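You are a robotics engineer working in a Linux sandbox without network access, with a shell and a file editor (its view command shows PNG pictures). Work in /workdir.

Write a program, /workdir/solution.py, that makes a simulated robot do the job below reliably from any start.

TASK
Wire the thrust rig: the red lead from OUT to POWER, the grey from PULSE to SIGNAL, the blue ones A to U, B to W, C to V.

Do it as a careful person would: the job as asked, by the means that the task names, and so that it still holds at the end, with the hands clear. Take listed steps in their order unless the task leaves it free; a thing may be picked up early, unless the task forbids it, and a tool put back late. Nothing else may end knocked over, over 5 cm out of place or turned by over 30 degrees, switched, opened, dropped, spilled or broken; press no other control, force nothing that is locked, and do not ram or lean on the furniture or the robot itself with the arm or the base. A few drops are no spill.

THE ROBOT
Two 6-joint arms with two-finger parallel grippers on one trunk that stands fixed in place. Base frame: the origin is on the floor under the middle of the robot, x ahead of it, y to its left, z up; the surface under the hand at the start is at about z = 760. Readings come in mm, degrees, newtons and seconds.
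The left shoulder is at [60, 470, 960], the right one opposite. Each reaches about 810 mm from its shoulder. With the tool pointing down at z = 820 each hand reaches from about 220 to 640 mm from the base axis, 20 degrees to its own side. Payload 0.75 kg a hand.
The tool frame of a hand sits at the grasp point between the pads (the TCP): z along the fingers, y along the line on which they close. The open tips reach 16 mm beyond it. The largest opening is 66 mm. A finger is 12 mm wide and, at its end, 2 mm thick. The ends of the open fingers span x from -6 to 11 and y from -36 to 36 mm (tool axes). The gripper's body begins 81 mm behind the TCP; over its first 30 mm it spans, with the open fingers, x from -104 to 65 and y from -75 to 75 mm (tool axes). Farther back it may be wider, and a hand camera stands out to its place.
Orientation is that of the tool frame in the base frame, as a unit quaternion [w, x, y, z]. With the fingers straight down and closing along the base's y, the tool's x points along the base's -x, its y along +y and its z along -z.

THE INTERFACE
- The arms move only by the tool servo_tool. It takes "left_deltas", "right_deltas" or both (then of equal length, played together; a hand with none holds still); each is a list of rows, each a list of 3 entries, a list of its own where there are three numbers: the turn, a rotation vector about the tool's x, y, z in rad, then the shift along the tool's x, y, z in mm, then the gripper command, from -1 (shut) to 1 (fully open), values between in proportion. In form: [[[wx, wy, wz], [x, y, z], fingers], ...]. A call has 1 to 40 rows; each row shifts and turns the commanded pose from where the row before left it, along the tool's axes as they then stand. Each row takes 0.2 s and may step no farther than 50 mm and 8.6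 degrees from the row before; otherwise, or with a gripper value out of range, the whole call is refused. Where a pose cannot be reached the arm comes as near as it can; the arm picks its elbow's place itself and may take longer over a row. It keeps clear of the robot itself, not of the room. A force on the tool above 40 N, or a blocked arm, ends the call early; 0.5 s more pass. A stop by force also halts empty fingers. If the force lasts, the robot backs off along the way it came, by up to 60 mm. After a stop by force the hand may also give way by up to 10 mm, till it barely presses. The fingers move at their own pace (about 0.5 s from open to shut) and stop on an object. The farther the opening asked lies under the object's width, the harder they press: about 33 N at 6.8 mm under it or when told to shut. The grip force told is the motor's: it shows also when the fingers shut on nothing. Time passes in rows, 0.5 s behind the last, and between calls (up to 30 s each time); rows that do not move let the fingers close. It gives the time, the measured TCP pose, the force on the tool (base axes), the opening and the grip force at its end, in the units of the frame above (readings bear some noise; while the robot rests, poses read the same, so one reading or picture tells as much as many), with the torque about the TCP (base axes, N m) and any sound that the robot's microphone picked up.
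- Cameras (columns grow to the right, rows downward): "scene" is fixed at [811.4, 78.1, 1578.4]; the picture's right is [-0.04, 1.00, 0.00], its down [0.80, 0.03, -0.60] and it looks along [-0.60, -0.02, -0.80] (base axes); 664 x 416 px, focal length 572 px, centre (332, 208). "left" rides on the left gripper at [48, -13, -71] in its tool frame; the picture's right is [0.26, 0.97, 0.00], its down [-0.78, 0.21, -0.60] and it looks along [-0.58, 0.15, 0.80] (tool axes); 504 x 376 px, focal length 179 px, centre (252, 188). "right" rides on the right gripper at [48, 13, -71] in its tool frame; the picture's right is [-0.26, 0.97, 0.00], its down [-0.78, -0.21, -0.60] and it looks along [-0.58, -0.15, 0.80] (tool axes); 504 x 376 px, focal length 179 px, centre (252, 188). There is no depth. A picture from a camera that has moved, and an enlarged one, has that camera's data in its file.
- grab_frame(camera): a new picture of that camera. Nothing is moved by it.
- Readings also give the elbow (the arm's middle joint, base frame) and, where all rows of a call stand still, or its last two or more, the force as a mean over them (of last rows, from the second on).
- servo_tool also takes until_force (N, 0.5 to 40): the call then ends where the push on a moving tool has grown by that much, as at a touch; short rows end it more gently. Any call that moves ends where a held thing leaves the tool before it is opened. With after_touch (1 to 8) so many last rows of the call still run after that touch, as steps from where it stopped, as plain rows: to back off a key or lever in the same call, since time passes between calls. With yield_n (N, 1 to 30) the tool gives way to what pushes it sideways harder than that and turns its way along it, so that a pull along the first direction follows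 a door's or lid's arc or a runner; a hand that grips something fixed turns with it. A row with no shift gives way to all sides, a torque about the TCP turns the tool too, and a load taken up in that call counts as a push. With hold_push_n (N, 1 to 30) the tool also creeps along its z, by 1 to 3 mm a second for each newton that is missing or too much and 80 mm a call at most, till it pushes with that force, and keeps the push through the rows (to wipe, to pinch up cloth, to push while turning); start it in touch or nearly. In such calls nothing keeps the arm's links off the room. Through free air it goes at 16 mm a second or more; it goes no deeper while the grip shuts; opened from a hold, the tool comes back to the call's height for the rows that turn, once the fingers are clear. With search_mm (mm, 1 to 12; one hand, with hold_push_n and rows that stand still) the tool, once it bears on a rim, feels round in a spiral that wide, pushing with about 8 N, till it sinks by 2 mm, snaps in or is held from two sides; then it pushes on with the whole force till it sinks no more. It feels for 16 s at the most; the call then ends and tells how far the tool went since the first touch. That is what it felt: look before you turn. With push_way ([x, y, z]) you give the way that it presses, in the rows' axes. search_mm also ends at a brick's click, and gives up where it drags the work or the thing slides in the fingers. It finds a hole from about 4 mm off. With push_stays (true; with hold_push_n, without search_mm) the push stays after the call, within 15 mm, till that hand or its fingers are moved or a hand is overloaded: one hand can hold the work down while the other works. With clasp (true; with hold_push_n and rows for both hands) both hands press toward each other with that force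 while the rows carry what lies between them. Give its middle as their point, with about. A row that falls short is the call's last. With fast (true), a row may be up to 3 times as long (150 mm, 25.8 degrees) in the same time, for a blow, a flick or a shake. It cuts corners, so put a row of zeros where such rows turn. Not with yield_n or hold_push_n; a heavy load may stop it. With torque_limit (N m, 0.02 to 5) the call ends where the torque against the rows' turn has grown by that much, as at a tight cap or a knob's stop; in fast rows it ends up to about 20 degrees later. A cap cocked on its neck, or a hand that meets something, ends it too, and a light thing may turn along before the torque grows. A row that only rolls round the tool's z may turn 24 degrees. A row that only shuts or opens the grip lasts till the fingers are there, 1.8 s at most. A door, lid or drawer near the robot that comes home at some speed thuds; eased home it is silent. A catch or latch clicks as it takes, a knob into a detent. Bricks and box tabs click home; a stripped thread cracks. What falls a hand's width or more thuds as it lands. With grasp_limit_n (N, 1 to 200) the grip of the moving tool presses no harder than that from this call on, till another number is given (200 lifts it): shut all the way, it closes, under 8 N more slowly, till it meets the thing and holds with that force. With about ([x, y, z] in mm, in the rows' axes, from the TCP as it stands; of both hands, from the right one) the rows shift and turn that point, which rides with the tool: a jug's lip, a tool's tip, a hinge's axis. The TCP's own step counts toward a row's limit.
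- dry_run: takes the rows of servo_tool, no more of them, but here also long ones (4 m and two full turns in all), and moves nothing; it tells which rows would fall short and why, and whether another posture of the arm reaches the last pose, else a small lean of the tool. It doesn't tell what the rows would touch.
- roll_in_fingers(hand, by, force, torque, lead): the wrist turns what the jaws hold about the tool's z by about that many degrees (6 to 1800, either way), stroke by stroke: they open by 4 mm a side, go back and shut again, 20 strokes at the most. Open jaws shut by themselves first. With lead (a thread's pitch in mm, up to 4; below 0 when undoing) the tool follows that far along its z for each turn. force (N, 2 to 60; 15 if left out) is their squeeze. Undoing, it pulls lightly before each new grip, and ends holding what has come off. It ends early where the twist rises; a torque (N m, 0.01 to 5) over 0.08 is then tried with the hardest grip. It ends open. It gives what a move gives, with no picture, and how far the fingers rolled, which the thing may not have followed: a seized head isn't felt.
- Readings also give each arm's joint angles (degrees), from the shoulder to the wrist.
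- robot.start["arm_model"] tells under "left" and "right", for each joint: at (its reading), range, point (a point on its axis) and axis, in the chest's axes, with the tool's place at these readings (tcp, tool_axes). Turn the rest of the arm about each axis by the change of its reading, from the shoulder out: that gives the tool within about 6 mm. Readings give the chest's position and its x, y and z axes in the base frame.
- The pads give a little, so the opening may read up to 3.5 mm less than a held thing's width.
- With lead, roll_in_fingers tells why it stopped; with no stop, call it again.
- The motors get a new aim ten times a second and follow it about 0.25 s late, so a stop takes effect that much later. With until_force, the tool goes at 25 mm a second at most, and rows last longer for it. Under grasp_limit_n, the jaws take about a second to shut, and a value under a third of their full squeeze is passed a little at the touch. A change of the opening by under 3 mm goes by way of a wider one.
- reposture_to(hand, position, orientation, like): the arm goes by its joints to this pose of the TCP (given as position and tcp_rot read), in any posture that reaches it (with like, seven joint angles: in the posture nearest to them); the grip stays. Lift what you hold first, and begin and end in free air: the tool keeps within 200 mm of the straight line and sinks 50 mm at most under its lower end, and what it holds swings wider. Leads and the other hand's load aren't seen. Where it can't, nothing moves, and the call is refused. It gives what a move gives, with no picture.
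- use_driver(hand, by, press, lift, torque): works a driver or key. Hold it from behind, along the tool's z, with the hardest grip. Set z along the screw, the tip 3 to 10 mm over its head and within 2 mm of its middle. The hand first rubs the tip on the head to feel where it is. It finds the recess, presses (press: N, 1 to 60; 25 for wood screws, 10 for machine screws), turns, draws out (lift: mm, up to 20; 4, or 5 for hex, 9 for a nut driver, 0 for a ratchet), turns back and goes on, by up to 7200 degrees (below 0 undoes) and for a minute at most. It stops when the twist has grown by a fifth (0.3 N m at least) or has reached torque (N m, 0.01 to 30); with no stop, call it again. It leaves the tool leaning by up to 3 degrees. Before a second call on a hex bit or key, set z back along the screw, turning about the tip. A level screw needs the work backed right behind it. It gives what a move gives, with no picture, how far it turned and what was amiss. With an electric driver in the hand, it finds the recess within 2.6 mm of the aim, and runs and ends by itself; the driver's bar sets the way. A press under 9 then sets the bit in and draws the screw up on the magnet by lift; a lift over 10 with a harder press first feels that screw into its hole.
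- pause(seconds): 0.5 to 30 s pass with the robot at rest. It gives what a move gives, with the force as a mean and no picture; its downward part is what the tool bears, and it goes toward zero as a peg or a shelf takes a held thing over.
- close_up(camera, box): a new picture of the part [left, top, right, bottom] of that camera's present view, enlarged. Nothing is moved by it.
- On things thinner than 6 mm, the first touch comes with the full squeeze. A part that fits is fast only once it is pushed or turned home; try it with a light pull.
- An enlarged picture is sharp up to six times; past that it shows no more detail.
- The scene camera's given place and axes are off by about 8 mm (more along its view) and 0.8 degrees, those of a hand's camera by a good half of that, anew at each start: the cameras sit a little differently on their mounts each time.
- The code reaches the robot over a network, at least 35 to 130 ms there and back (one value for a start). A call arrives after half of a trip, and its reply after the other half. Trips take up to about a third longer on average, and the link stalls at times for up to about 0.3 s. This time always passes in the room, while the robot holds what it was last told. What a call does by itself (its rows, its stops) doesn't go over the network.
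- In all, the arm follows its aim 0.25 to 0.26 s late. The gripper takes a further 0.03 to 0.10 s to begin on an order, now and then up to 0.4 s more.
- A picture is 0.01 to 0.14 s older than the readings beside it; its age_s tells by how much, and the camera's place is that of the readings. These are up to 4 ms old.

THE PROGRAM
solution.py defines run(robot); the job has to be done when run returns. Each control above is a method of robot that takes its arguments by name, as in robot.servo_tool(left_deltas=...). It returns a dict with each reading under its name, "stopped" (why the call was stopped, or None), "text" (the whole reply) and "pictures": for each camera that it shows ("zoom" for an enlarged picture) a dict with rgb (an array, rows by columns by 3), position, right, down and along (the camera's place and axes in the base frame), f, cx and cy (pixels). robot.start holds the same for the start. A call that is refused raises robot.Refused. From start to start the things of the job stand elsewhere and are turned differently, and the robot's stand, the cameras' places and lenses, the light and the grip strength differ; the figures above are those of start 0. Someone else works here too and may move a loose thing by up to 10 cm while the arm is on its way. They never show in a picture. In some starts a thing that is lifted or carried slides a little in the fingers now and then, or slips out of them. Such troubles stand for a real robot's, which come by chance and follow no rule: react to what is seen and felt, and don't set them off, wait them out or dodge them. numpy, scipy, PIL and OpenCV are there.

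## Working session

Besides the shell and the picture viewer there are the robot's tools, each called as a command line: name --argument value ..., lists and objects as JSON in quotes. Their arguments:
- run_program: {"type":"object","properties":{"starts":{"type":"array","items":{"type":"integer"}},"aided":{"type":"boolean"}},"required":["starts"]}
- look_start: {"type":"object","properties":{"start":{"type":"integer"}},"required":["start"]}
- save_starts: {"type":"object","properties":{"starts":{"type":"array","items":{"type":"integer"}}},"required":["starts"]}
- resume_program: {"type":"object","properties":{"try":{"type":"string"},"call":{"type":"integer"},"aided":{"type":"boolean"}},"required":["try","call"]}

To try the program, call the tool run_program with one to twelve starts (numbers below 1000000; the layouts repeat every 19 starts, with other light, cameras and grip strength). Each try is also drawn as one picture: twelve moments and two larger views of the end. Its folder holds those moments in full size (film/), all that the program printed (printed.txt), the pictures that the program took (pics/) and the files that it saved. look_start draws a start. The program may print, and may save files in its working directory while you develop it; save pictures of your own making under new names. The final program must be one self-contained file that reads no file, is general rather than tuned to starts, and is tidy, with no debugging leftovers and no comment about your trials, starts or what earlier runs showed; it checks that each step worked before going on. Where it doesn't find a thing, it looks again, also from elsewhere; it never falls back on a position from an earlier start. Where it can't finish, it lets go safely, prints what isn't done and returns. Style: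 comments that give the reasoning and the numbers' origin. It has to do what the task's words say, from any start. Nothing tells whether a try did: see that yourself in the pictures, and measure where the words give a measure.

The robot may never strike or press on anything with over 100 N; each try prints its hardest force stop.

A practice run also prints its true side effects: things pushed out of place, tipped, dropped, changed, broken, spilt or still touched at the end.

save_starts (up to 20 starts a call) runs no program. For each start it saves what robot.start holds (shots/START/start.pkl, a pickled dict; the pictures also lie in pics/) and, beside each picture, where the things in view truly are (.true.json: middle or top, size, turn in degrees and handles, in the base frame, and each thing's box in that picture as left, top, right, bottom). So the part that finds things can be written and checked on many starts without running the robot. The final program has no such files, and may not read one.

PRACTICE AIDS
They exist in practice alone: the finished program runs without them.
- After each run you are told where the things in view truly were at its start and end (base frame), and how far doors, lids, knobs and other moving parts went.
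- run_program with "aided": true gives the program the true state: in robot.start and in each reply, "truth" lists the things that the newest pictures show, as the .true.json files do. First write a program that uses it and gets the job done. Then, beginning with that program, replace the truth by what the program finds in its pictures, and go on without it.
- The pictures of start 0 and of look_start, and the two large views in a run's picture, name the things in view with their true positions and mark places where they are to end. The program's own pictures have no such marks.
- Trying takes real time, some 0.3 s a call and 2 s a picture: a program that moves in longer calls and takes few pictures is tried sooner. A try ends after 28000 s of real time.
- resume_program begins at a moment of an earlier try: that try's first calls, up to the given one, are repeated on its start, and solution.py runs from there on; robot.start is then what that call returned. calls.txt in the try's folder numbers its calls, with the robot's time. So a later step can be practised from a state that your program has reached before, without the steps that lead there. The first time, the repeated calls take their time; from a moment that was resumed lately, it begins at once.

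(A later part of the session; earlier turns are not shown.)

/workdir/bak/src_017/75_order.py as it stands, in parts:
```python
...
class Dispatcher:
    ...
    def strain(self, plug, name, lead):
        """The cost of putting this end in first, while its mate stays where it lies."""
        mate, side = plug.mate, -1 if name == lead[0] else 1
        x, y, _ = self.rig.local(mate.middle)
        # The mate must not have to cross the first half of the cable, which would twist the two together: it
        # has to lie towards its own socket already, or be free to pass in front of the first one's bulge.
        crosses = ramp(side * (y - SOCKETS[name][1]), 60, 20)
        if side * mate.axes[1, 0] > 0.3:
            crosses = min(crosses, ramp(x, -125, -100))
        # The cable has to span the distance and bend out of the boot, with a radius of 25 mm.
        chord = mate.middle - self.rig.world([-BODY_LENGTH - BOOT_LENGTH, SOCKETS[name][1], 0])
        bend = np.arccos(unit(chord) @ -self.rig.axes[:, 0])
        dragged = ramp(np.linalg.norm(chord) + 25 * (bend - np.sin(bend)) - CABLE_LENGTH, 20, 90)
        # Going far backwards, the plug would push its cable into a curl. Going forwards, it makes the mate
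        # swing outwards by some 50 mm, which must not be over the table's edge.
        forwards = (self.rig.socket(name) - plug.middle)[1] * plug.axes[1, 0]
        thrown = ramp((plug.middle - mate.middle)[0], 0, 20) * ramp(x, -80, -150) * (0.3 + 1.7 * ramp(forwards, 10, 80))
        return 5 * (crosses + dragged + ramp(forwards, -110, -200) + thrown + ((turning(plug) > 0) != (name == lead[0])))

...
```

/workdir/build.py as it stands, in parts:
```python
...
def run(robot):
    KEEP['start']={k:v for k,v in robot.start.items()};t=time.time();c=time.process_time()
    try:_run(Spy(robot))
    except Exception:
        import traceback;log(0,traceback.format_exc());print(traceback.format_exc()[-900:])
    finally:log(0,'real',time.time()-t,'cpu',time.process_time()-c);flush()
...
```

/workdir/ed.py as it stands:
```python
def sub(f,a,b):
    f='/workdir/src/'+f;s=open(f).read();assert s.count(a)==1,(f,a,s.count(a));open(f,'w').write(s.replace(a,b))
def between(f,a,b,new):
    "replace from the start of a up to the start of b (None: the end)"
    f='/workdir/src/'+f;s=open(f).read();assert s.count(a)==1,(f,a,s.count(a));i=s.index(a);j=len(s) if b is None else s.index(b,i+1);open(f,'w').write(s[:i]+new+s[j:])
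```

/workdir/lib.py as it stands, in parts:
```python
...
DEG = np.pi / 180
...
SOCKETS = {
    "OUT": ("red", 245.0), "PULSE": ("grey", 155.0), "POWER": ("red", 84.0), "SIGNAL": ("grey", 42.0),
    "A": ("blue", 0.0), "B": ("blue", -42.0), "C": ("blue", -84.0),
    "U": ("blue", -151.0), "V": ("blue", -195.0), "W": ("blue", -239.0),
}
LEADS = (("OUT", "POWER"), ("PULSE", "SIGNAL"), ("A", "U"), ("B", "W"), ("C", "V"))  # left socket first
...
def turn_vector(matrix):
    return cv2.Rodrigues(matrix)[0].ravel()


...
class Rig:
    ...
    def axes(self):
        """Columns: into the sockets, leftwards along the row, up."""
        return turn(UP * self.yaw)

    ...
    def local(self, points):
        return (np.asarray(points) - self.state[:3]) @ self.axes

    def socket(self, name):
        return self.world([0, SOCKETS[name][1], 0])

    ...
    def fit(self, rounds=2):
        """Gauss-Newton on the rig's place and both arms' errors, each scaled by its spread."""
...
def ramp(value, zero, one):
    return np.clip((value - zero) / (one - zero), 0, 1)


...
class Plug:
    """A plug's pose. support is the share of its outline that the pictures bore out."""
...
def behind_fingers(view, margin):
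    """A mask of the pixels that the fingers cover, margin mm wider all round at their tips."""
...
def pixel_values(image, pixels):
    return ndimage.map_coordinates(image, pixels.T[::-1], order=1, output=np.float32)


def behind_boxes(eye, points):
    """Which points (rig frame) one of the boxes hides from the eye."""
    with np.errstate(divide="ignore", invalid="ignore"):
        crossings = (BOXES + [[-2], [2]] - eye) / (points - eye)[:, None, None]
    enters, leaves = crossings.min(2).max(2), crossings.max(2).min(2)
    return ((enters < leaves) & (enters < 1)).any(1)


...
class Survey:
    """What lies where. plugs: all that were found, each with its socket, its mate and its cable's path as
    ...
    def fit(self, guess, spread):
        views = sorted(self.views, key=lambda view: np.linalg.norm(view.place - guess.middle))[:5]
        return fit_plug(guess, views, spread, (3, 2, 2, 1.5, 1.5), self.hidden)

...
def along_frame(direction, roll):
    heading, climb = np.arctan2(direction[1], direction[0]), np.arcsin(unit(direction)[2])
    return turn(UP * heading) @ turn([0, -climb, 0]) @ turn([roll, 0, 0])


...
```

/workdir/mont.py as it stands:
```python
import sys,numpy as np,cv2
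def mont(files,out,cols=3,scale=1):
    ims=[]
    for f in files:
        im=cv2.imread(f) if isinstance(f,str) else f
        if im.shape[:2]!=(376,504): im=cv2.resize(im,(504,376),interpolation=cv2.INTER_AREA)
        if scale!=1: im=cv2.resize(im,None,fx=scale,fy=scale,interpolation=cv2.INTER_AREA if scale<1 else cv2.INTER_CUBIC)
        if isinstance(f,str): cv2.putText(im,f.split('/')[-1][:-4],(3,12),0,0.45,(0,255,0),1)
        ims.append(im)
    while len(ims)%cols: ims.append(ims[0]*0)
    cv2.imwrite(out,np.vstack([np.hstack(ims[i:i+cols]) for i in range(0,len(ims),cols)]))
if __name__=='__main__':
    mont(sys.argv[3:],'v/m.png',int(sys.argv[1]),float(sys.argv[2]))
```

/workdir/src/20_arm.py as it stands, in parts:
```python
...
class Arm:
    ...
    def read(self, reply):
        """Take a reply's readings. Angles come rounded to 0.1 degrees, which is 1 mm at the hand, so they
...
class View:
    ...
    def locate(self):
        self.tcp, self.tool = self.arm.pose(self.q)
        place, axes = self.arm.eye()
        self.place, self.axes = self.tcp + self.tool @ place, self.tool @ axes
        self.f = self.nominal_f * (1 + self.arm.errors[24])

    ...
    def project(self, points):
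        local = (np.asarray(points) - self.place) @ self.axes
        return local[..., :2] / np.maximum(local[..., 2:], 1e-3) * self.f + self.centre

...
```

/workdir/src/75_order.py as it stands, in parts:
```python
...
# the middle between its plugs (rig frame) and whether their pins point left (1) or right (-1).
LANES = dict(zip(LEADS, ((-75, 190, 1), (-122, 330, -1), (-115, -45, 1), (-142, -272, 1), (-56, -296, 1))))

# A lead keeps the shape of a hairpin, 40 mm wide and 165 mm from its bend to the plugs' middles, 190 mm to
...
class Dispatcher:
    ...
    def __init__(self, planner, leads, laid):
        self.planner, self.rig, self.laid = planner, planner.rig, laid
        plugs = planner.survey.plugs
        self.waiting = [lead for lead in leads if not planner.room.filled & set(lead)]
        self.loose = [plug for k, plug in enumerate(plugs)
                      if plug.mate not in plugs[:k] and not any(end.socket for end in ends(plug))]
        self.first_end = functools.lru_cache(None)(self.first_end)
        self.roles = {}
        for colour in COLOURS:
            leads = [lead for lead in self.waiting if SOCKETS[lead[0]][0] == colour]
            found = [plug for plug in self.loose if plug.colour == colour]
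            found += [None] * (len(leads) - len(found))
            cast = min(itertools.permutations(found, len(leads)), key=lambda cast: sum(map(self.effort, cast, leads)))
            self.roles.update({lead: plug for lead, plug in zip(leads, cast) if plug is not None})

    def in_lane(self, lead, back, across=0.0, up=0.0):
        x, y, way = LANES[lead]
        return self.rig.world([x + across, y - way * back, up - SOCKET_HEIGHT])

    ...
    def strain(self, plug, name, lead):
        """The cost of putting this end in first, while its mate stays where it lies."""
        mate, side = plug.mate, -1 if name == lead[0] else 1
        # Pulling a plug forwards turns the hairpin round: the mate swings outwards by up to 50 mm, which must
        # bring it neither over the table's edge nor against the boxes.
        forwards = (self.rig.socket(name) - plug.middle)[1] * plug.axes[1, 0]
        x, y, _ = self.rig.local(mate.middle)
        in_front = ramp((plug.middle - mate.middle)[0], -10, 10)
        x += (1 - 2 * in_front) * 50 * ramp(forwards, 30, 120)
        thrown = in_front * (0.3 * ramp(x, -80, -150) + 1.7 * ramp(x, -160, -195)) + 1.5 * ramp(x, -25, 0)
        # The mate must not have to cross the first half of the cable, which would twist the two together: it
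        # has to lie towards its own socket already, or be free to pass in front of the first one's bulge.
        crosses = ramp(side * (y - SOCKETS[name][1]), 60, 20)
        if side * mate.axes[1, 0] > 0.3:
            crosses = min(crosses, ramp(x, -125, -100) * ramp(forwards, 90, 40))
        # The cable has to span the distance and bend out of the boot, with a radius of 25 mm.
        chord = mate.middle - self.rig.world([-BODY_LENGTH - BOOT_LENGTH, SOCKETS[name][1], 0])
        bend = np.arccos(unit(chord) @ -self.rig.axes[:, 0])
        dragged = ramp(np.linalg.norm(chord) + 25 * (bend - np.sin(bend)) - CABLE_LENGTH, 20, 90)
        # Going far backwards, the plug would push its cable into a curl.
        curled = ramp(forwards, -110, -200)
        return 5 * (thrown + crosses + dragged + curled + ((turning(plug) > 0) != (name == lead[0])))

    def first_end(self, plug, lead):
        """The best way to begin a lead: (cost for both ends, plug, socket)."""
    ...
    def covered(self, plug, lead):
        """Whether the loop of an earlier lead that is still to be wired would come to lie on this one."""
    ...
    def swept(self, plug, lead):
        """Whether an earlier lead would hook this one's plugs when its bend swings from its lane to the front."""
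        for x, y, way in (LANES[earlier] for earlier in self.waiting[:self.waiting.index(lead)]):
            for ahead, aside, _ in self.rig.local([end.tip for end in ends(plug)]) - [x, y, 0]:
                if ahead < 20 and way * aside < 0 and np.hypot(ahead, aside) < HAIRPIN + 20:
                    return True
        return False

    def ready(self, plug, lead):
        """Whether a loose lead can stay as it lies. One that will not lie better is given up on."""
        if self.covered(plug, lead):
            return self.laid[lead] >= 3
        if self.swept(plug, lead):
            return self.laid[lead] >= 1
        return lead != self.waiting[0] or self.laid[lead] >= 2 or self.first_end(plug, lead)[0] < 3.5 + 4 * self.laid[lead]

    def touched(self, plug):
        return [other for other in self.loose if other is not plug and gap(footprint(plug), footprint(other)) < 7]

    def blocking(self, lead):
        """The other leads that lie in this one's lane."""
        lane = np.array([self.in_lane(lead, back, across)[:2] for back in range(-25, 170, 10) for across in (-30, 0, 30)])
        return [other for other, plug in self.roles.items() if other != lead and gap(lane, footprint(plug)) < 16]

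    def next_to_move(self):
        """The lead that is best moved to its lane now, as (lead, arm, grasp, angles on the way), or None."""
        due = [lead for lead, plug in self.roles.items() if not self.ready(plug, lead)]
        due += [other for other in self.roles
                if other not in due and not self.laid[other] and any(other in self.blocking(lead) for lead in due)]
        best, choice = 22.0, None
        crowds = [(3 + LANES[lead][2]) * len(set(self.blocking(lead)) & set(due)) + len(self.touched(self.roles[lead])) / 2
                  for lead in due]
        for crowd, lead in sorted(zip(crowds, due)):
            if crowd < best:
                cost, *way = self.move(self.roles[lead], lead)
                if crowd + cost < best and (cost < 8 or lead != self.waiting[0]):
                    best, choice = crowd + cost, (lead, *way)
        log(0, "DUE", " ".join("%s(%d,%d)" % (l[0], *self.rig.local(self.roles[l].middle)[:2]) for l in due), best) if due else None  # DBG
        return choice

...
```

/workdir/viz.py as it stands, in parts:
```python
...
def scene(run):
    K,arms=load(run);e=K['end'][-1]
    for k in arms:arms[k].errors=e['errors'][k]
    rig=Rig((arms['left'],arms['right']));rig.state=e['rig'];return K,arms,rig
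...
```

```bash
cd /workdir && python3 lg.py '018_start44' | cut -c1-1500; python3 lg.py '018_start40' | cut -c1-1500; cat src/30_rig.py | sed -n 1,203p | grep -n "def \|^class"
```

```text
018_start44 82:tow-B 118:tow-Cc2 154:lay-PULSE 191:tow-OUT 227:OUT(-102,185)+ 275:POWER(-40,188)+ 323:SIGNAL(-164,334)+ 373:PULSE(-95,247)c3+ 421:A(-148,-195)+ 469:U(-78,-101)+ 520:B(-178,-276)+try1 582:W(-91,-235)+ 632:V(-40,-297)+ 680:HARD-C(-38,-231)25/26/18 <688 row 14 (right hand): the held thing left the> 716:HARD-C(-25,-239)inf/inf/15 {751 LOST W} 751:HARD-W(-177,-307)9/2/4 789:W(-129,-208)+ 839:C(-93,-289)+ END 1202s real 2672 

018_start40 82:lay-PULSE 119:tow-B 155:tow-OUT 191:tow-C 227:OUT(-95,173)+ 275:POWER(-56,172)+try1 336:SIGNAL(-160,338)+ 384:PULSE(-87,257)c4 <406 row 11 (left hand): FORCE> 436:PULSE(-30,156) <457 row 10 (left hand): FORCE> 486:PULSE(-95,162)c1 <520 row 11 (left hand): FORCE> 549:PULSE(-92,162)c1 <572 row 11 (left hand): FORCE> 601:PULSE(-97,164)c1 <635 row 11 (left hand): FORCE> 664:PULSE(-90,172)+try1 727:A(-145,-118)+ 777:U(-67,-84)+ 825:B(-191,-273)+ 875:W(-96,-197)+ 924:V(-33,-297) <947 row 11 (right hand): FORCE> 977:lay-C 1014:V(-11,-306)+ 1064:HARD-C(-60,-240)12/8/13 <1075 the fingers closed to 13.5 mm, which is not > 1100:HARD-C(-58,-240)14/12/13 1100:C(-58,-240)c13 <1111 the fingers closed to 13.5 mm, which is not > 1136:HARD-C(-57,-240)22/17/11 <1144 row 16 (right hand): FORCE> 1172:HARD-C(-51,-204)inf/inf/18 1207:HARD-C(-17,-151)inf/inf/3 1242:C(-57,-112)c1+ END 1552s real 3464 

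5:def ring_shade(rgb, colour):
11:def ring_match(shade, pixels_per_mm):
19:def peaks(score, least, spacing, most):
25:def spot_rings(view):
54:def finger_corners(view):
76:class Rig:
83:    def __init__(self, arms):
89:    def yaw(self):
93:    def axes(self):
98:    def table(self):
101:    def world(self, local):
104:    def local(self, points):
107:    def socket(self, name):
110:    def measure_ring(self, view, name, reach):
146:    def sight(self, view, reach=4.0, names=SOCKETS):
155:    def fit(self, rounds=2):
183:    def linearise(self, view, pixels):
```

```bash
cd /workdir && python3 build.py dbg && cat > gp.py <<'E'
"""gp.py pattern n : gaps of the seated plugs in the last n surveys"""
import sys
from viz import *
from multiprocessing import Pool
def one(run):
    K,arms,rig=scene(run);out=[]
    for s in K['survey'][-int(sys.argv[2]):]:
        for v in s['views']:v.locate()
        S=Survey.__new__(Survey);S.rig=rig;S.views=s['views']
        masks={v:behind_fingers(v,2.0) for v in S.views}
        S.hidden=lambda view, points: ((pixel_values(masks[view], view.project(points)) > 0)| behind_boxes(rig.local(view.place), rig.local(points) - [3, 0, 0]))
        o=[]
        for n in SOCKETS:
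            if n not in s['filled']:o.append(' '*14);continue
            fits=[S.fit(Plug(SOCKETS[n][0],rig.socket(n)-g*rig.axes[:,0],along_frame(rig.axes[:,0],r*DEG)),[4,.7,.7,15,1,1]) for r in(-30,0,30) for g in (0,6)]
            f=max(fits,key=lambda p:p.support);o.append('%5.1f/%3d/%.2f'%(rig.local(f.place)[0],turn_vector(rig.axes.T@f.axes)[0]/DEG,f.support))
        out.append(run[-2:]+' %4d '%s['call']+' '.join(o))
    return '\n'.join(out)
with Pool(2) as p:print('\n'.join(p.map(one,sorted(glob.glob('runs/'+sys.argv[1])),1)))
E
time python3 gp.py '018*' 1; python3 gp.py '018_start44' 6; python3 gp.py '018_start40' 7
```

```text
37  787  -0.4/  8/0.65   0.4/ 13/0.55  -0.7/ -6/0.59  -0.4/-27/0.57  -0.2/ 21/0.62   0.0/ 13/0.68  -0.1/  5/0.61  -2.1/ 13/0.60  -0.7/  0/0.77  -1.0/ -4/0.71
38  846   0.2/  7/0.69  -0.2/  0/0.67  -1.6/-10/0.76  -0.6/  0/0.67  -0.3/-16/0.63  -0.2/ 28/0.61  -0.7/  5/0.64  -0.5/  9/0.74  -0.5/  0/0.74  -1.2/  1/0.67
39 1223  -0.5/  7/0.67   0.3/-13/0.61  -0.8/-16/0.81  -0.7/-30/0.63  -0.9/ 36/0.68  -0.7/ 29/0.72  -0.6/-25/0.84   0.8/  9/0.80   0.4/  0/0.73   0.4/ -3/0.62
40 1290  -1.5/ 30/0.64  -1.8/  6/0.68   0.1/-14/0.73  -0.3/-25/0.58  -0.5/ 33/0.68  -1.3/ 19/0.75  -1.6/ 11/0.85  -0.4/  9/0.77  -4.7/  0/0.77  -0.6/  2/0.71
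41  837  -0.6/  8/0.63  -0.4/  6/0.77  -0.1/ 27/0.70   0.6/-28/0.63  -0.2/ 32/0.68  -0.3/ 19/0.68  -0.6/  2/0.70  -0.3/-10/0.63  -1.9/-21/0.61  -0.1/ -6/0.74
42  844   2.1/ 36/0.71   1.4/-18/0.54  -1.3/ 45/0.82  -0.0/-35/0.68  -0.6/ 18/0.66  -0.7/-40/0.69  -0.9/  7/0.84   0.1/  8/0.77   0.0/  0/0.76  -0.1/ -6/0.67
43  847  -1.0/  7/0.72  -2.3/ -3/0.65  -1.8/ -7/0.72  -0.3/-24/0.57  -0.9/ 38/0.78  -3.2/ 29/0.76  -1.1/ 30/0.88  -0.3/-25/0.75  -0.5/-28/0.77  -0.4/-39/0.68
44  890  -0.3/  7/0.72  -2.1/ 13/0.53  -0.5/ 25/0.62   0.3/  7/0.58  -0.5/ 39/0.77  -8.6/ -6/0.52   0.1/ 20/0.66  -0.2/  7/0.73  -1.2/  0/0.71  -0.4/  0/0.73
45  786  -0.2/  7/0.60   0.2/-14/0.62  -0.4/ 29/0.70   0.1/-27/0.57  -0.6/ 37/0.71  -1.0/ 19/0.62  -0.8/  7/0.65  -0.1/ 11/0.77   0.2/  0/0.67  -0.3/ -2/0.70
46  917  -0.1/-50/0.62  -0.6/ -9/0.67  -0.2/ -6/0.64  -0.5/-30/0.68  -0.0/ 20/0.65  -0.4/ 10/0.69  -0.4/  6/0.65  -0.0/  9/0.82  -0.3/ -1/0.77  -0.4/ -6/0.70
47 1124   0.3/-51/0.64   0.1/ -8/0.66  -0.6/-13/0.74   0.7/-14/0.52  -0.1/ 31/0.68  -0.6/ 16/0.77  -0.3/  8/0.85  -0.2/ 10/0.81  -0.7/  7/0.79  -0.2/  3/0.73
48  806  -0.4/  8/0.72   0.1/-16/0.57  -0.5/ 31/0.73  -1.8/ 17/0.54  -1.0/-18/0.80  -1.7/ 26/0.80  -1.5/ 14/0.87   0.4/  9/0.78  -0.2/  7/0.68   0.2/ -5/0.64
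44  680  -0.4/  9/0.71  -2.3/ 11/0.58  -0.5/ 24/0.63   0.3/  3/0.54  -0.4/ 39/0.75   0.1/ 31/0.67                 -0.3/  6/0.72  -0.5/  1/0.74  -0.4/  0/0.66
44  716  -0.2/ 13/0.65  -1.4/  6/0.57  -0.9/ 29/0.72   0.0/ 19/0.60   0.1/ 40/0.70  -3.7/ 16/0.72                 -0.5/  7/0.77  -1.7/  4/0.78  -5.3/  2/0.71
44  751  -0.1/  8/0.68  -1.3/  0/0.59  -0.8/ 25/0.63   0.0/ 16/0.53  -0.6/ 38/0.72  -8.4/ 24/0.47                 -1.4/  9/0.69  -1.6/  0/0.73   0.6/-34/0.15
44  789  -0.5/  8/0.68  -2.2/ 11/0.65  -0.8/ 24/0.64  -0.1/  6/0.60  -0.6/ 39/0.75  -8.7/ -9/0.55                 -0.5/  7/0.68   0.2/  0/0.72               
44  839  -0.2/  9/0.72  -2.3/ 12/0.58  -0.5/ 24/0.62  -0.0/ 15/0.56  -0.4/ 38/0.74  -8.6/ 25/0.51                 -0.5/  7/0.69  -1.4/  0/0.73  -0.6/ -2/0.68
44  890  -0.3/  7/0.72  -2.1/ 13/0.53  -0.5/ 25/0.62   0.3/  7/0.58  -0.5/ 39/0.77  -8.6/ -6/0.52   0.1/ 20/0.66  -0.2/  7/0.73  -1.2/  0/0.71  -0.4/  0/0.73
40 1064  -1.7/ 29/0.66  -1.5/-13/0.66   0.1/-17/0.68  -0.0/-26/0.57  -0.6/ 32/0.69  -1.3/ 19/0.81                 -0.5/  7/0.82  -1.8/  2/0.73  -0.7/  0/0.67
40 1100  -1.8/ 30/0.69  -1.4/ 12/0.64   0.1/-16/0.74  -0.8/ 30/0.62  -1.2/ 27/0.76  -1.3/ 18/0.80                 -0.2/-15/0.81  -1.2/ 13/0.69  -0.8/  7/0.79
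40 1136  -2.3/-15/0.80  -2.0/  7/0.66   0.0/-15/0.72  -2.4/-14/0.57  -2.7/ 25/0.83  -1.6/-26/0.74                 -0.7/ -9/0.96  -1.4/ 14/0.94  -1.5/ 12/0.84
40 1172  -1.7/-52/0.63  -1.9/ 10/0.68  -0.1/-13/0.67  -0.7/-24/0.68  -0.8/ 30/0.71  -1.3/ 18/0.81                 -0.2/ 16/0.74  -4.7/  1/0.79  -0.6/  0/0.71
40 1207  -1.8/-53/0.64  -2.0/  6/0.68   0.2/-15/0.77  -0.6/-24/0.61  -0.9/ 32/0.69  -1.3/ 19/0.78                 -0.1/ 15/0.62  -4.8/  5/0.75  -0.5/  1/0.65
40 1242  -1.6/ 31/0.66  -1.8/  6/0.67   0.1/-15/0.76  -0.5/-25/0.64  -0.9/ 31/0.69  -1.3/ 19/0.78                 -0.3/ 15/0.75  -4.9/  2/0.79  -0.4/ 11/0.65
40 1290  -1.5/ 30/0.64  -1.8/  6/0.68   0.1/-14/0.73  -0.3/-25/0.58  -0.5/ 33/0.68  -1.3/ 19/0.75  -1.6/ 11/0.85  -0.4/  9/0.77  -4.7/  0/0.77  -0.6/  2/0.71
real	0m22.218s
user	0m39.563s
sys	0m2.013s
```

```bash
cd /workdir && ls runs/018_start44 | head; grep -h "REPLY" runs/018_start44/log.txt | tail -12 | cut -c1-260; echo; grep -h "REPLY" runs/018_start40/log.txt | tail -8 | cut -c1-260; echo; cat runs/018*/log.txt | grep -o "'heard': [^}]*" | sort | uniq -c | sort -rn | head
```

```text
calls.txt
film
film.png
keep.pkl
log.txt
pics
printed.txt
solution.py
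1 [345 468s] REPLY None {'heard': 'snap'}
1 [393 528s] REPLY None {'heard': 'snap'}
1 [441 595s] REPLY None {'heard': 'snap'}
1 [492 666s] REPLY None {'heard': 'snap'}
1 [554 753s] REPLY None {'heard': 'snap'}
1 [604 818s] REPLY None {'heard': 'snap'}
1 [652 882s] REPLY None {'heard': 'snap'}
1 [687 929s] REPLY stopped in row 14 (right hand): the held thing left the tool; the commanded pose is now the measured one {'stopped in row 14 (right hand)': 'the held thing left the tool; the commanded pose is now the measured one'}
1 [723 977s] REPLY None {'heard': 'pop'}
1 [759 1026s] REPLY None {'heard': 'pop'}
1 [811 1097s] REPLY None {'heard': 'snap'}
1 [862 1170s] REPLY None {'heard': 'snap'}

1 [797 961s] REPLY None {'heard': 'snap'}
1 [847 1026s] REPLY None {'heard': 'snap'}
1 [896 1082s] REPLY None {'heard': 'snap'}
1 [946 1143s] REPLY stopped in row 11 (right hand): the force on the tool passed its limit at 40 N (the readings are from after the stop); the commanded pose is now the measured one {'stopped in row 11 (right hand)': 'the force on the tool passed its limit at 
1 [948 1145s] REPLY stopped in row 4 (right hand): the force on the tool passed its limit at 40 N (the readings are from after the stop); the commanded pose is now the measured one {'stopped in row 4 (right hand)': 'the force on the tool passed its limit at 40
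1 [1036 1261s] REPLY None {'heard': 'snap'}
1 [1143 1387s] REPLY stopped in row 16 (right hand): the force on the tool passed its limit at 40 N (the readings are from after the stop); the commanded pose is now the measured one {'stopped in row 16 (right hand)': 'the force on the tool passed its limit at
1 [1262 1526s] REPLY None {'heard': 'snap'}

    121 'heard': 'snap'
      2 'heard': 'pop'
```

```bash
cd /workdir; grep -h "PLUG V" runs/018*/log.txt | cut -c1-60; A=""; for s in 37 38 41 42 43 45 46 48; do c=$(grep -h "PLUG V" runs/018_start$s/log.txt | head -1 | sed 's/.*\[\([0-9]*\) [0-9]*s\].*/\1/'); A="$A 018_start$s $c"; done; C=4 python3 sv.py y=10,-490 $A
```

```text
0 [654 766s] PLUG V [ -33.14 -298.78] cost 0.43 right pitch 
0 [668 848s] PLUG V [ -37.6  -292.67] cost 0.00 right pitch 
0 [1066 1301s] PLUG V [ -17.62 -301.83] cost 0.00 right pitc
0 [924 1100s] PLUG V [ -33.69 -297.47] cost 0.00 right pitch
0 [1014 1216s] PLUG V [ -11.38 -306.75] cost 0.00 right pitc
0 [678 838s] PLUG V [ -23.17 -299.27] cost 0.00 right pitch 
0 [708 836s] PLUG V [ -31.8  -308.94] cost 0.00 right pitch 
0 [711 882s] PLUG V [ -27.54 -298.65] cost 0.86 right pitch 
0 [632 838s] PLUG V [ -40.59 -297.89] cost 0.00 right pitch 
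0 [652 803s] PLUG V [ -31.68 -304.39] cost 0.80 right pitch 
0 [780 972s] PLUG V [ -19.93 -305.75] cost 0.00 right pitch 
0 [992 1274s] PLUG V [ -26.57 -298.88] cost 0.00 right pitch
0 [670 808s] PLUG V [ -48.75 -297.37] cost 0.00 right pitch 
```

View /workdir/v/m.png

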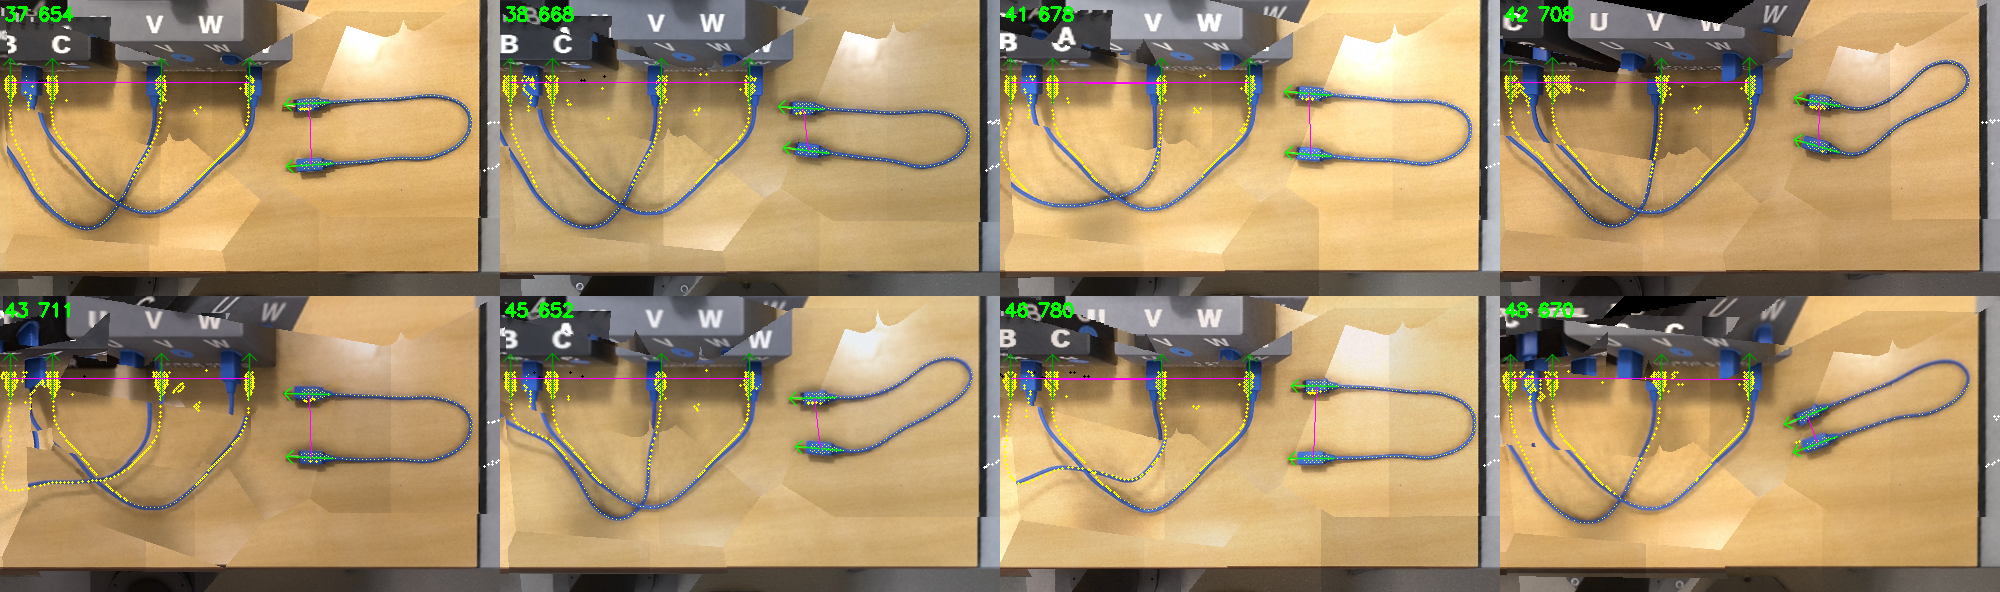

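```bash
cd /workdir && cp -r src bak/src_020 && cat ed.py && cat > /tmp/e.py <<'E'
import sys,re;sys.path.insert(0,'/workdir')
from ed import *
# ---- lanes
f='75_order.py'
sub(f,"(-142, -272, 1), (-56, -296, 1))))\n","(-142, -272, 1), (-142, -314, 1))))\nSIDING = (-56, -296, 1)  # the last two lanes overlap, so the last lead waits behind them till it is due\n")
sub(f,"        self.waiting = [lead for lead in leads if not planner.room.filled & set(lead)]\n",
"        self.waiting = [lead for lead in leads if not planner.room.filled & set(lead)]\n        self.lanes = {**LANES, LEADS[-1]: SIDING} if LEADS[-2] in self.waiting else LANES\n")
s=open('src/'+f).read()
head,rest=s.split("    def in_lane",1)
rest=rest.replace("LANES[","self.lanes[")
open('src/'+f,'w').write(head+"    def in_lane"+rest)
sub(f,"ramp(x, -125, -100) * ramp(forwards, 90, 40))","ramp(x, -125, -100))")
sub(f,"        thrown = in_front * (0.3 * ramp(x, -80, -150) + 1.7 * ramp(x, -160, -195)) + 1.5 * ramp(x, -25, 0)\n",
"        thrown = (in_front * (0.3 * ramp(x, -80, -150) + 1.7 * ramp(x, -160, -195))\n                  + 1.5 * ramp(x, -25, 0) * ramp(y, -335, -270))\n")
between(f,"        if self.covered(plug, lead):","    def touched",'''        laid = self.laid[self.lanes[lead]]
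        if self.covered(plug, lead):
            return laid >= 3
        if self.swept(plug, lead):
            return laid >= 1
        return lead != self.waiting[0] or laid >= 2 or self.first_end(plug, lead)[0] < 3.5 + 4 * laid

''')
sub(f,"        due += [other for other in self.roles\n                if other not in due and not self.laid[other] and any(other in self.blocking(lead) for lead in due)]",
"        due += [other for other in self.roles if other not in due and not self.laid[self.lanes[other]]\n                and any(other in self.blocking(lead) for lead in due)]")
E
python3 /tmp/e.py; sed -n 95,160p src/75_order.py
```

```text
def sub(f,a,b):
    f='/workdir/src/'+f;s=open(f).read();assert s.count(a)==1,(f,a,s.count(a));open(f,'w').write(s.replace(a,b))
def between(f,a,b,new):
    "replace from the start of a up to the start of b (None: the end)"
    f='/workdir/src/'+f;s=open(f).read();assert s.count(a)==1,(f,a,s.count(a));i=s.index(a);j=len(s) if b is None else s.index(b,i+1);open(f,'w').write(s[:i]+new+s[j:])
                first, second = self.planner.direct(end, name), self.planner.direct(end.mate, lead[name == lead[0]])
                cost = strain + min(first[0], 10) + 0.7 * min(second[0], 8)
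                if cost < best[0]:
                    best = cost, end, name
        return best

    def covered(self, plug, lead):
        """Whether the loop of an earlier lead that is still to be wired would come to lie on this one."""
        middles, cable = self.rig.local([end.middle for end in ends(plug)]), self.rig.local(plug.cable)
        for left, right in self.waiting[:self.waiting.index(lead)]:
            centre, half = (SOCKETS[left][1] + SOCKETS[right][1]) / 2, (SOCKETS[left][1] - SOCKETS[right][1]) / 2
            if np.abs(middles[:, 1] - centre).min() < half + 28 or np.abs(cable[:, 1] - centre).min() < half:
                return True
        return False

    def swept(self, plug, lead):
        """Whether an earlier lead would hook this one's plugs when its bend swings from its lane to the front."""
        for x, y, way in (self.lanes[earlier] for earlier in self.waiting[:self.waiting.index(lead)]):
            for ahead, aside, _ in self.rig.local([end.tip for end in ends(plug)]) - [x, y, 0]:
                if ahead < 20 and way * aside < 0 and np.hypot(ahead, aside) < HAIRPIN + 20:
                    return True
        return False

    def ready(self, plug, lead):
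        """Whether a loose lead can stay as it lies. One that will not lie better is given up on."""
        laid = self.laid[self.lanes[lead]]
        if self.covered(plug, lead):
            return laid >= 3
        if self.swept(plug, lead):
            return laid >= 1
        return lead != self.waiting[0] or laid >= 2 or self.first_end(plug, lead)[0] < 3.5 + 4 * laid

    def touched(self, plug):
        return [other for other in self.loose if other is not plug and gap(footprint(plug), footprint(other)) < 7]

    def blocking(self, lead):
        """The other leads that lie in this one's lane."""
        lane = np.array([self.in_lane(lead, back, across)[:2] for back in range(-25, 170, 10) for across in (-30, 0, 30)])
        return [other for other, plug in self.roles.items() if other != lead and gap(lane, footprint(plug)) < 16]

    def next_to_move(self):
        """The lead that is best moved to its lane now, as (lead, arm, grasp, angles on the way), or None."""
        due = [lead for lead, plug in self.roles.items() if not self.ready(plug, lead)]
        due += [other for other in self.roles if other not in due and not self.laid[self.lanes[other]]
                and any(other in self.blocking(lead) for lead in due)]
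        best, choice = 22.0, None
        crowds = [(3 + self.lanes[lead][2]) * len(set(self.blocking(lead)) & set(due)) + len(self.touched(self.roles[lead])) / 2
                  for lead in due]
        for crowd, lead in sorted(zip(crowds, due)):
            if crowd < best:
                cost, *way = self.move(self.roles[lead], lead)
                if crowd + cost < best and (cost < 8 or lead != self.waiting[0]):
                    best, choice = crowd + cost, (lead, *way)
        log(0, "DUE", " ".join("%s(%d,%d)" % (l[0], *self.rig.local(self.roles[l].middle)[:2]) for l in due), best) if due else None  # DBG
        return choice

    def tow_line(self, plugs, lead):
        """Where to tow a lead's bend so that its plugs come to their lane, and the way it then points."""
        x, y, way = self.lanes[lead]
        now = self.rig.local(plugs)
        travel = max(way * (now[1] - y), 35)
        end_y = max(now[1] - way * (travel + HAIRPIN), TABLE_RIGHT + 12)
        end_x = np.clip(x + HAIRPIN * np.clip((x - now[0]) / travel, -0.35, 0.35), TABLE_FRONT + 25, -45 if end_y > -330 else -10)
        return self.rig.world([end_x, end_y, -SOCKET_HEIGHT]), self.rig.yaw + np.arctan2(way * HAIRPIN, x - end_x)

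    def move(self, plug, lead):
```

```bash
cd /workdir && for n in A U B W; do grep -h "PLUG $n " runs/018*/log.txt | sed 's/.*PLUG [A-Z]* \[ *\([-0-9]*\)[.0-9]* *\([-0-9]*\).*cost \([0-9.]*\).*/(\1,\2)\3/' | tr '\n' ' '; echo; done; for n in OUT POWER SIGNAL PULSE; do grep -h "PLUG $n " runs/018*/log.txt | sed 's/.*PLUG [A-Z]* \[ *\([-0-9]*\)[.0-9]* *\([-0-9]*\).*cost \([0-9.]*\).*/(\1,\2)\3/' | tr '\n' ' '; echo; done; grep -n "def log_reply" -A3 src/05_dbg.py | head -2; python3 lg.py '018*' | cut -c1-130
```

```text
(-122,-57)0.43 (-137,-50)0.43 (-144,-48)0.00 (-145,-118)0.00 (-130,-78)0.00 (-146,-49)0.80 (-85,-6)0.00 (-154,-113)0.97 (-148,-195)0.76 (-145,-51)0.00 (-84,-47)0.00 (-137,-47)0.00 (-150,-50)0.00 
(-59,-73)1.23 (-47,-51)1.23 (-45,-54)0.86 (-67,-84)0.00 (-70,-77)0.86 (-57,-78)0.43 (-81,-75)1.23 (-78,-101)0.00 (-44,-71)0.00 (-39,-32)2.96 (-55,-69)0.00 (-65,-71)1.23 
(-175,-277)0.00 (-163,-275)0.00 (-174,-279)0.43 (-191,-273)0.00 (-164,-272)0.00 (-165,-279)0.00 (-176,-280)0.00 (-88,-38)0.00 (-178,-276)0.00 (-179,-281)0.00 (-142,-315)0.00 (-180,-276)0.00 (-169,-279)0.00 
(-88,-239)0.80 (-84,-239)0.00 (-82,-230)0.00 (-96,-197)0.00 (-84,-235)0.00 (-94,-243)0.00 (-84,-244)0.00 (-91,-235)0.00 (-129,-208)0.00 (-88,-235)0.00 (-56,-187)1.67 (-99,-241)0.00 (-85,-234)0.00 
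(-103,187)0.00 (-104,188)0.00 (-101,180)0.00 (-95,173)0.00 (-107,181)0.00 (-115,180)0.00 (-113,189)0.00 (-102,185)0.00 (-100,171)0.00 (-98,166)0.00 (-68,168)0.00 (-103,189)0.00 
(-41,185)0.00 (-41,185)0.00 (-55,176)0.00 (-56,172)0.00 (-46,177)0.00 (-36,189)0.00 (-44,188)0.00 (-40,188)0.00 (-53,170)0.00 (-55,171)0.00 (-59,139)0.00 (-38,193)0.00 
(-153,335)0.00 (-167,341)0.00 (-162,342)0.00 (-160,338)0.00 (-161,341)0.00 (-164,340)0.97 (-157,341)0.00 (-164,334)0.00 (-166,342)0.00 (-156,337)0.00 (-86,35)0.00 (-162,341)0.00 (-145,336)0.00 (-79,38)0.00 (-44,47)2.21 (-162,355)0.43 
(-91,260)1.23 (-89,261)1.28 (-87,258)2.86 (-28,153)0.51 (-83,163)0.00 (-94,173)0.00 (-82,155)0.00 (-87,257)3.82 (-30,156)0.00 (-95,162)1.17 (-92,162)1.10 (-97,164)1.28 (-90,172)0.00 (-89,263)1.23 (-94,258)0.56 (-91,262)1.23 (-95,247)2.74 (-94,266)1.01 (-62,196)0.00 (-94,260)1.23 (-87,159)0.00 (-109,238)1.29 
11:def log_reply(r, short):
12-    STATE["clock"] = r["clock"]
018_start37 82:lay-PULSE 119:tow-C 155:tow-B 191:tow-Ac1 227:tow-OUT 263:OUT(-103,187)+ 311:POWER(-41,185)+ 359:SIGNAL(-153,335)+ 

018_start38 82:tow-B 118:tow-A 154:lay-PULSE 191:tow-OUT 227:tow-C 263:OUT(-104,188)+ 311:POWER(-41,185)+ 360:SIGNAL(-167,341)+ 40

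018_start39 82:tow-B 118:lay-PULSE 155:tow-C 191:tow-A 227:tow-OUT 263:OUT(-101,180)+ 312:POWER(-55,176)+ 360:SIGNAL(-162,342)+try

018_start40 82:lay-PULSE 119:tow-B 155:tow-OUT 191:tow-C 227:OUT(-95,173)+ 275:POWER(-56,172)+try1 336:SIGNAL(-160,338)+ 384:PULSE

018_start41 82:lay-PULSE 119:tow-B 155:tow-C 191:tow-A 227:tow-OUT 263:OUT(-107,181)+ 311:POWER(-46,177)+ 359:SIGNAL(-161,341)+ 40

018_start42 82:tow-B 118:tow-C 154:tow-A 190:lay-PULSE 227:tow-OUT 263:OUT(-115,180)+ 312:POWER(-36,189)+ 362:SIGNAL(-164,340)c1+ 

018_start43 82:tow-B 118:tow-C 154:tow-A 190:tow-OUT 226:lay-PULSE 263:OUT(-113,189)+ 311:POWER(-44,188)+ 359:SIGNAL(-157,341)+ 40

018_start44 82:tow-B 118:tow-Cc2 154:lay-PULSE 191:tow-OUT 227:OUT(-102,185)+ 275:POWER(-40,188)+ 323:SIGNAL(-164,334)+ 373:PULSE(

018_start45 82:lay-PULSE 119:tow-B 155:tow-C 191:tow-A 227:tow-OUT 263:OUT(-100,171)+ 312:POWER(-53,170)+ 360:SIGNAL(-166,342)+ 40

018_start46 82:lay-PULSE 119:tow-OUT 155:tow-C 191:OUT(-98,166)+ 239:POWER(-55,171)+try1 300:SIGNAL(-156,337) <358 row 11 (left ha

018_start47 82:tow-C 118:tow-B 154:tow-A 190:lay-PULSE 227:tow-OUT <236 the fingers closed to 0.0 mm, which is not o> 261:tow-OUTc

018_start48 82:tow-B 118:tow-C 154:tow-A 190:lay-PULSE 227:tow-OUT 263:OUT(-103,189)+ 312:POWER(-38,193)+ 361:SIGNAL(-162,355)+ 41
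```

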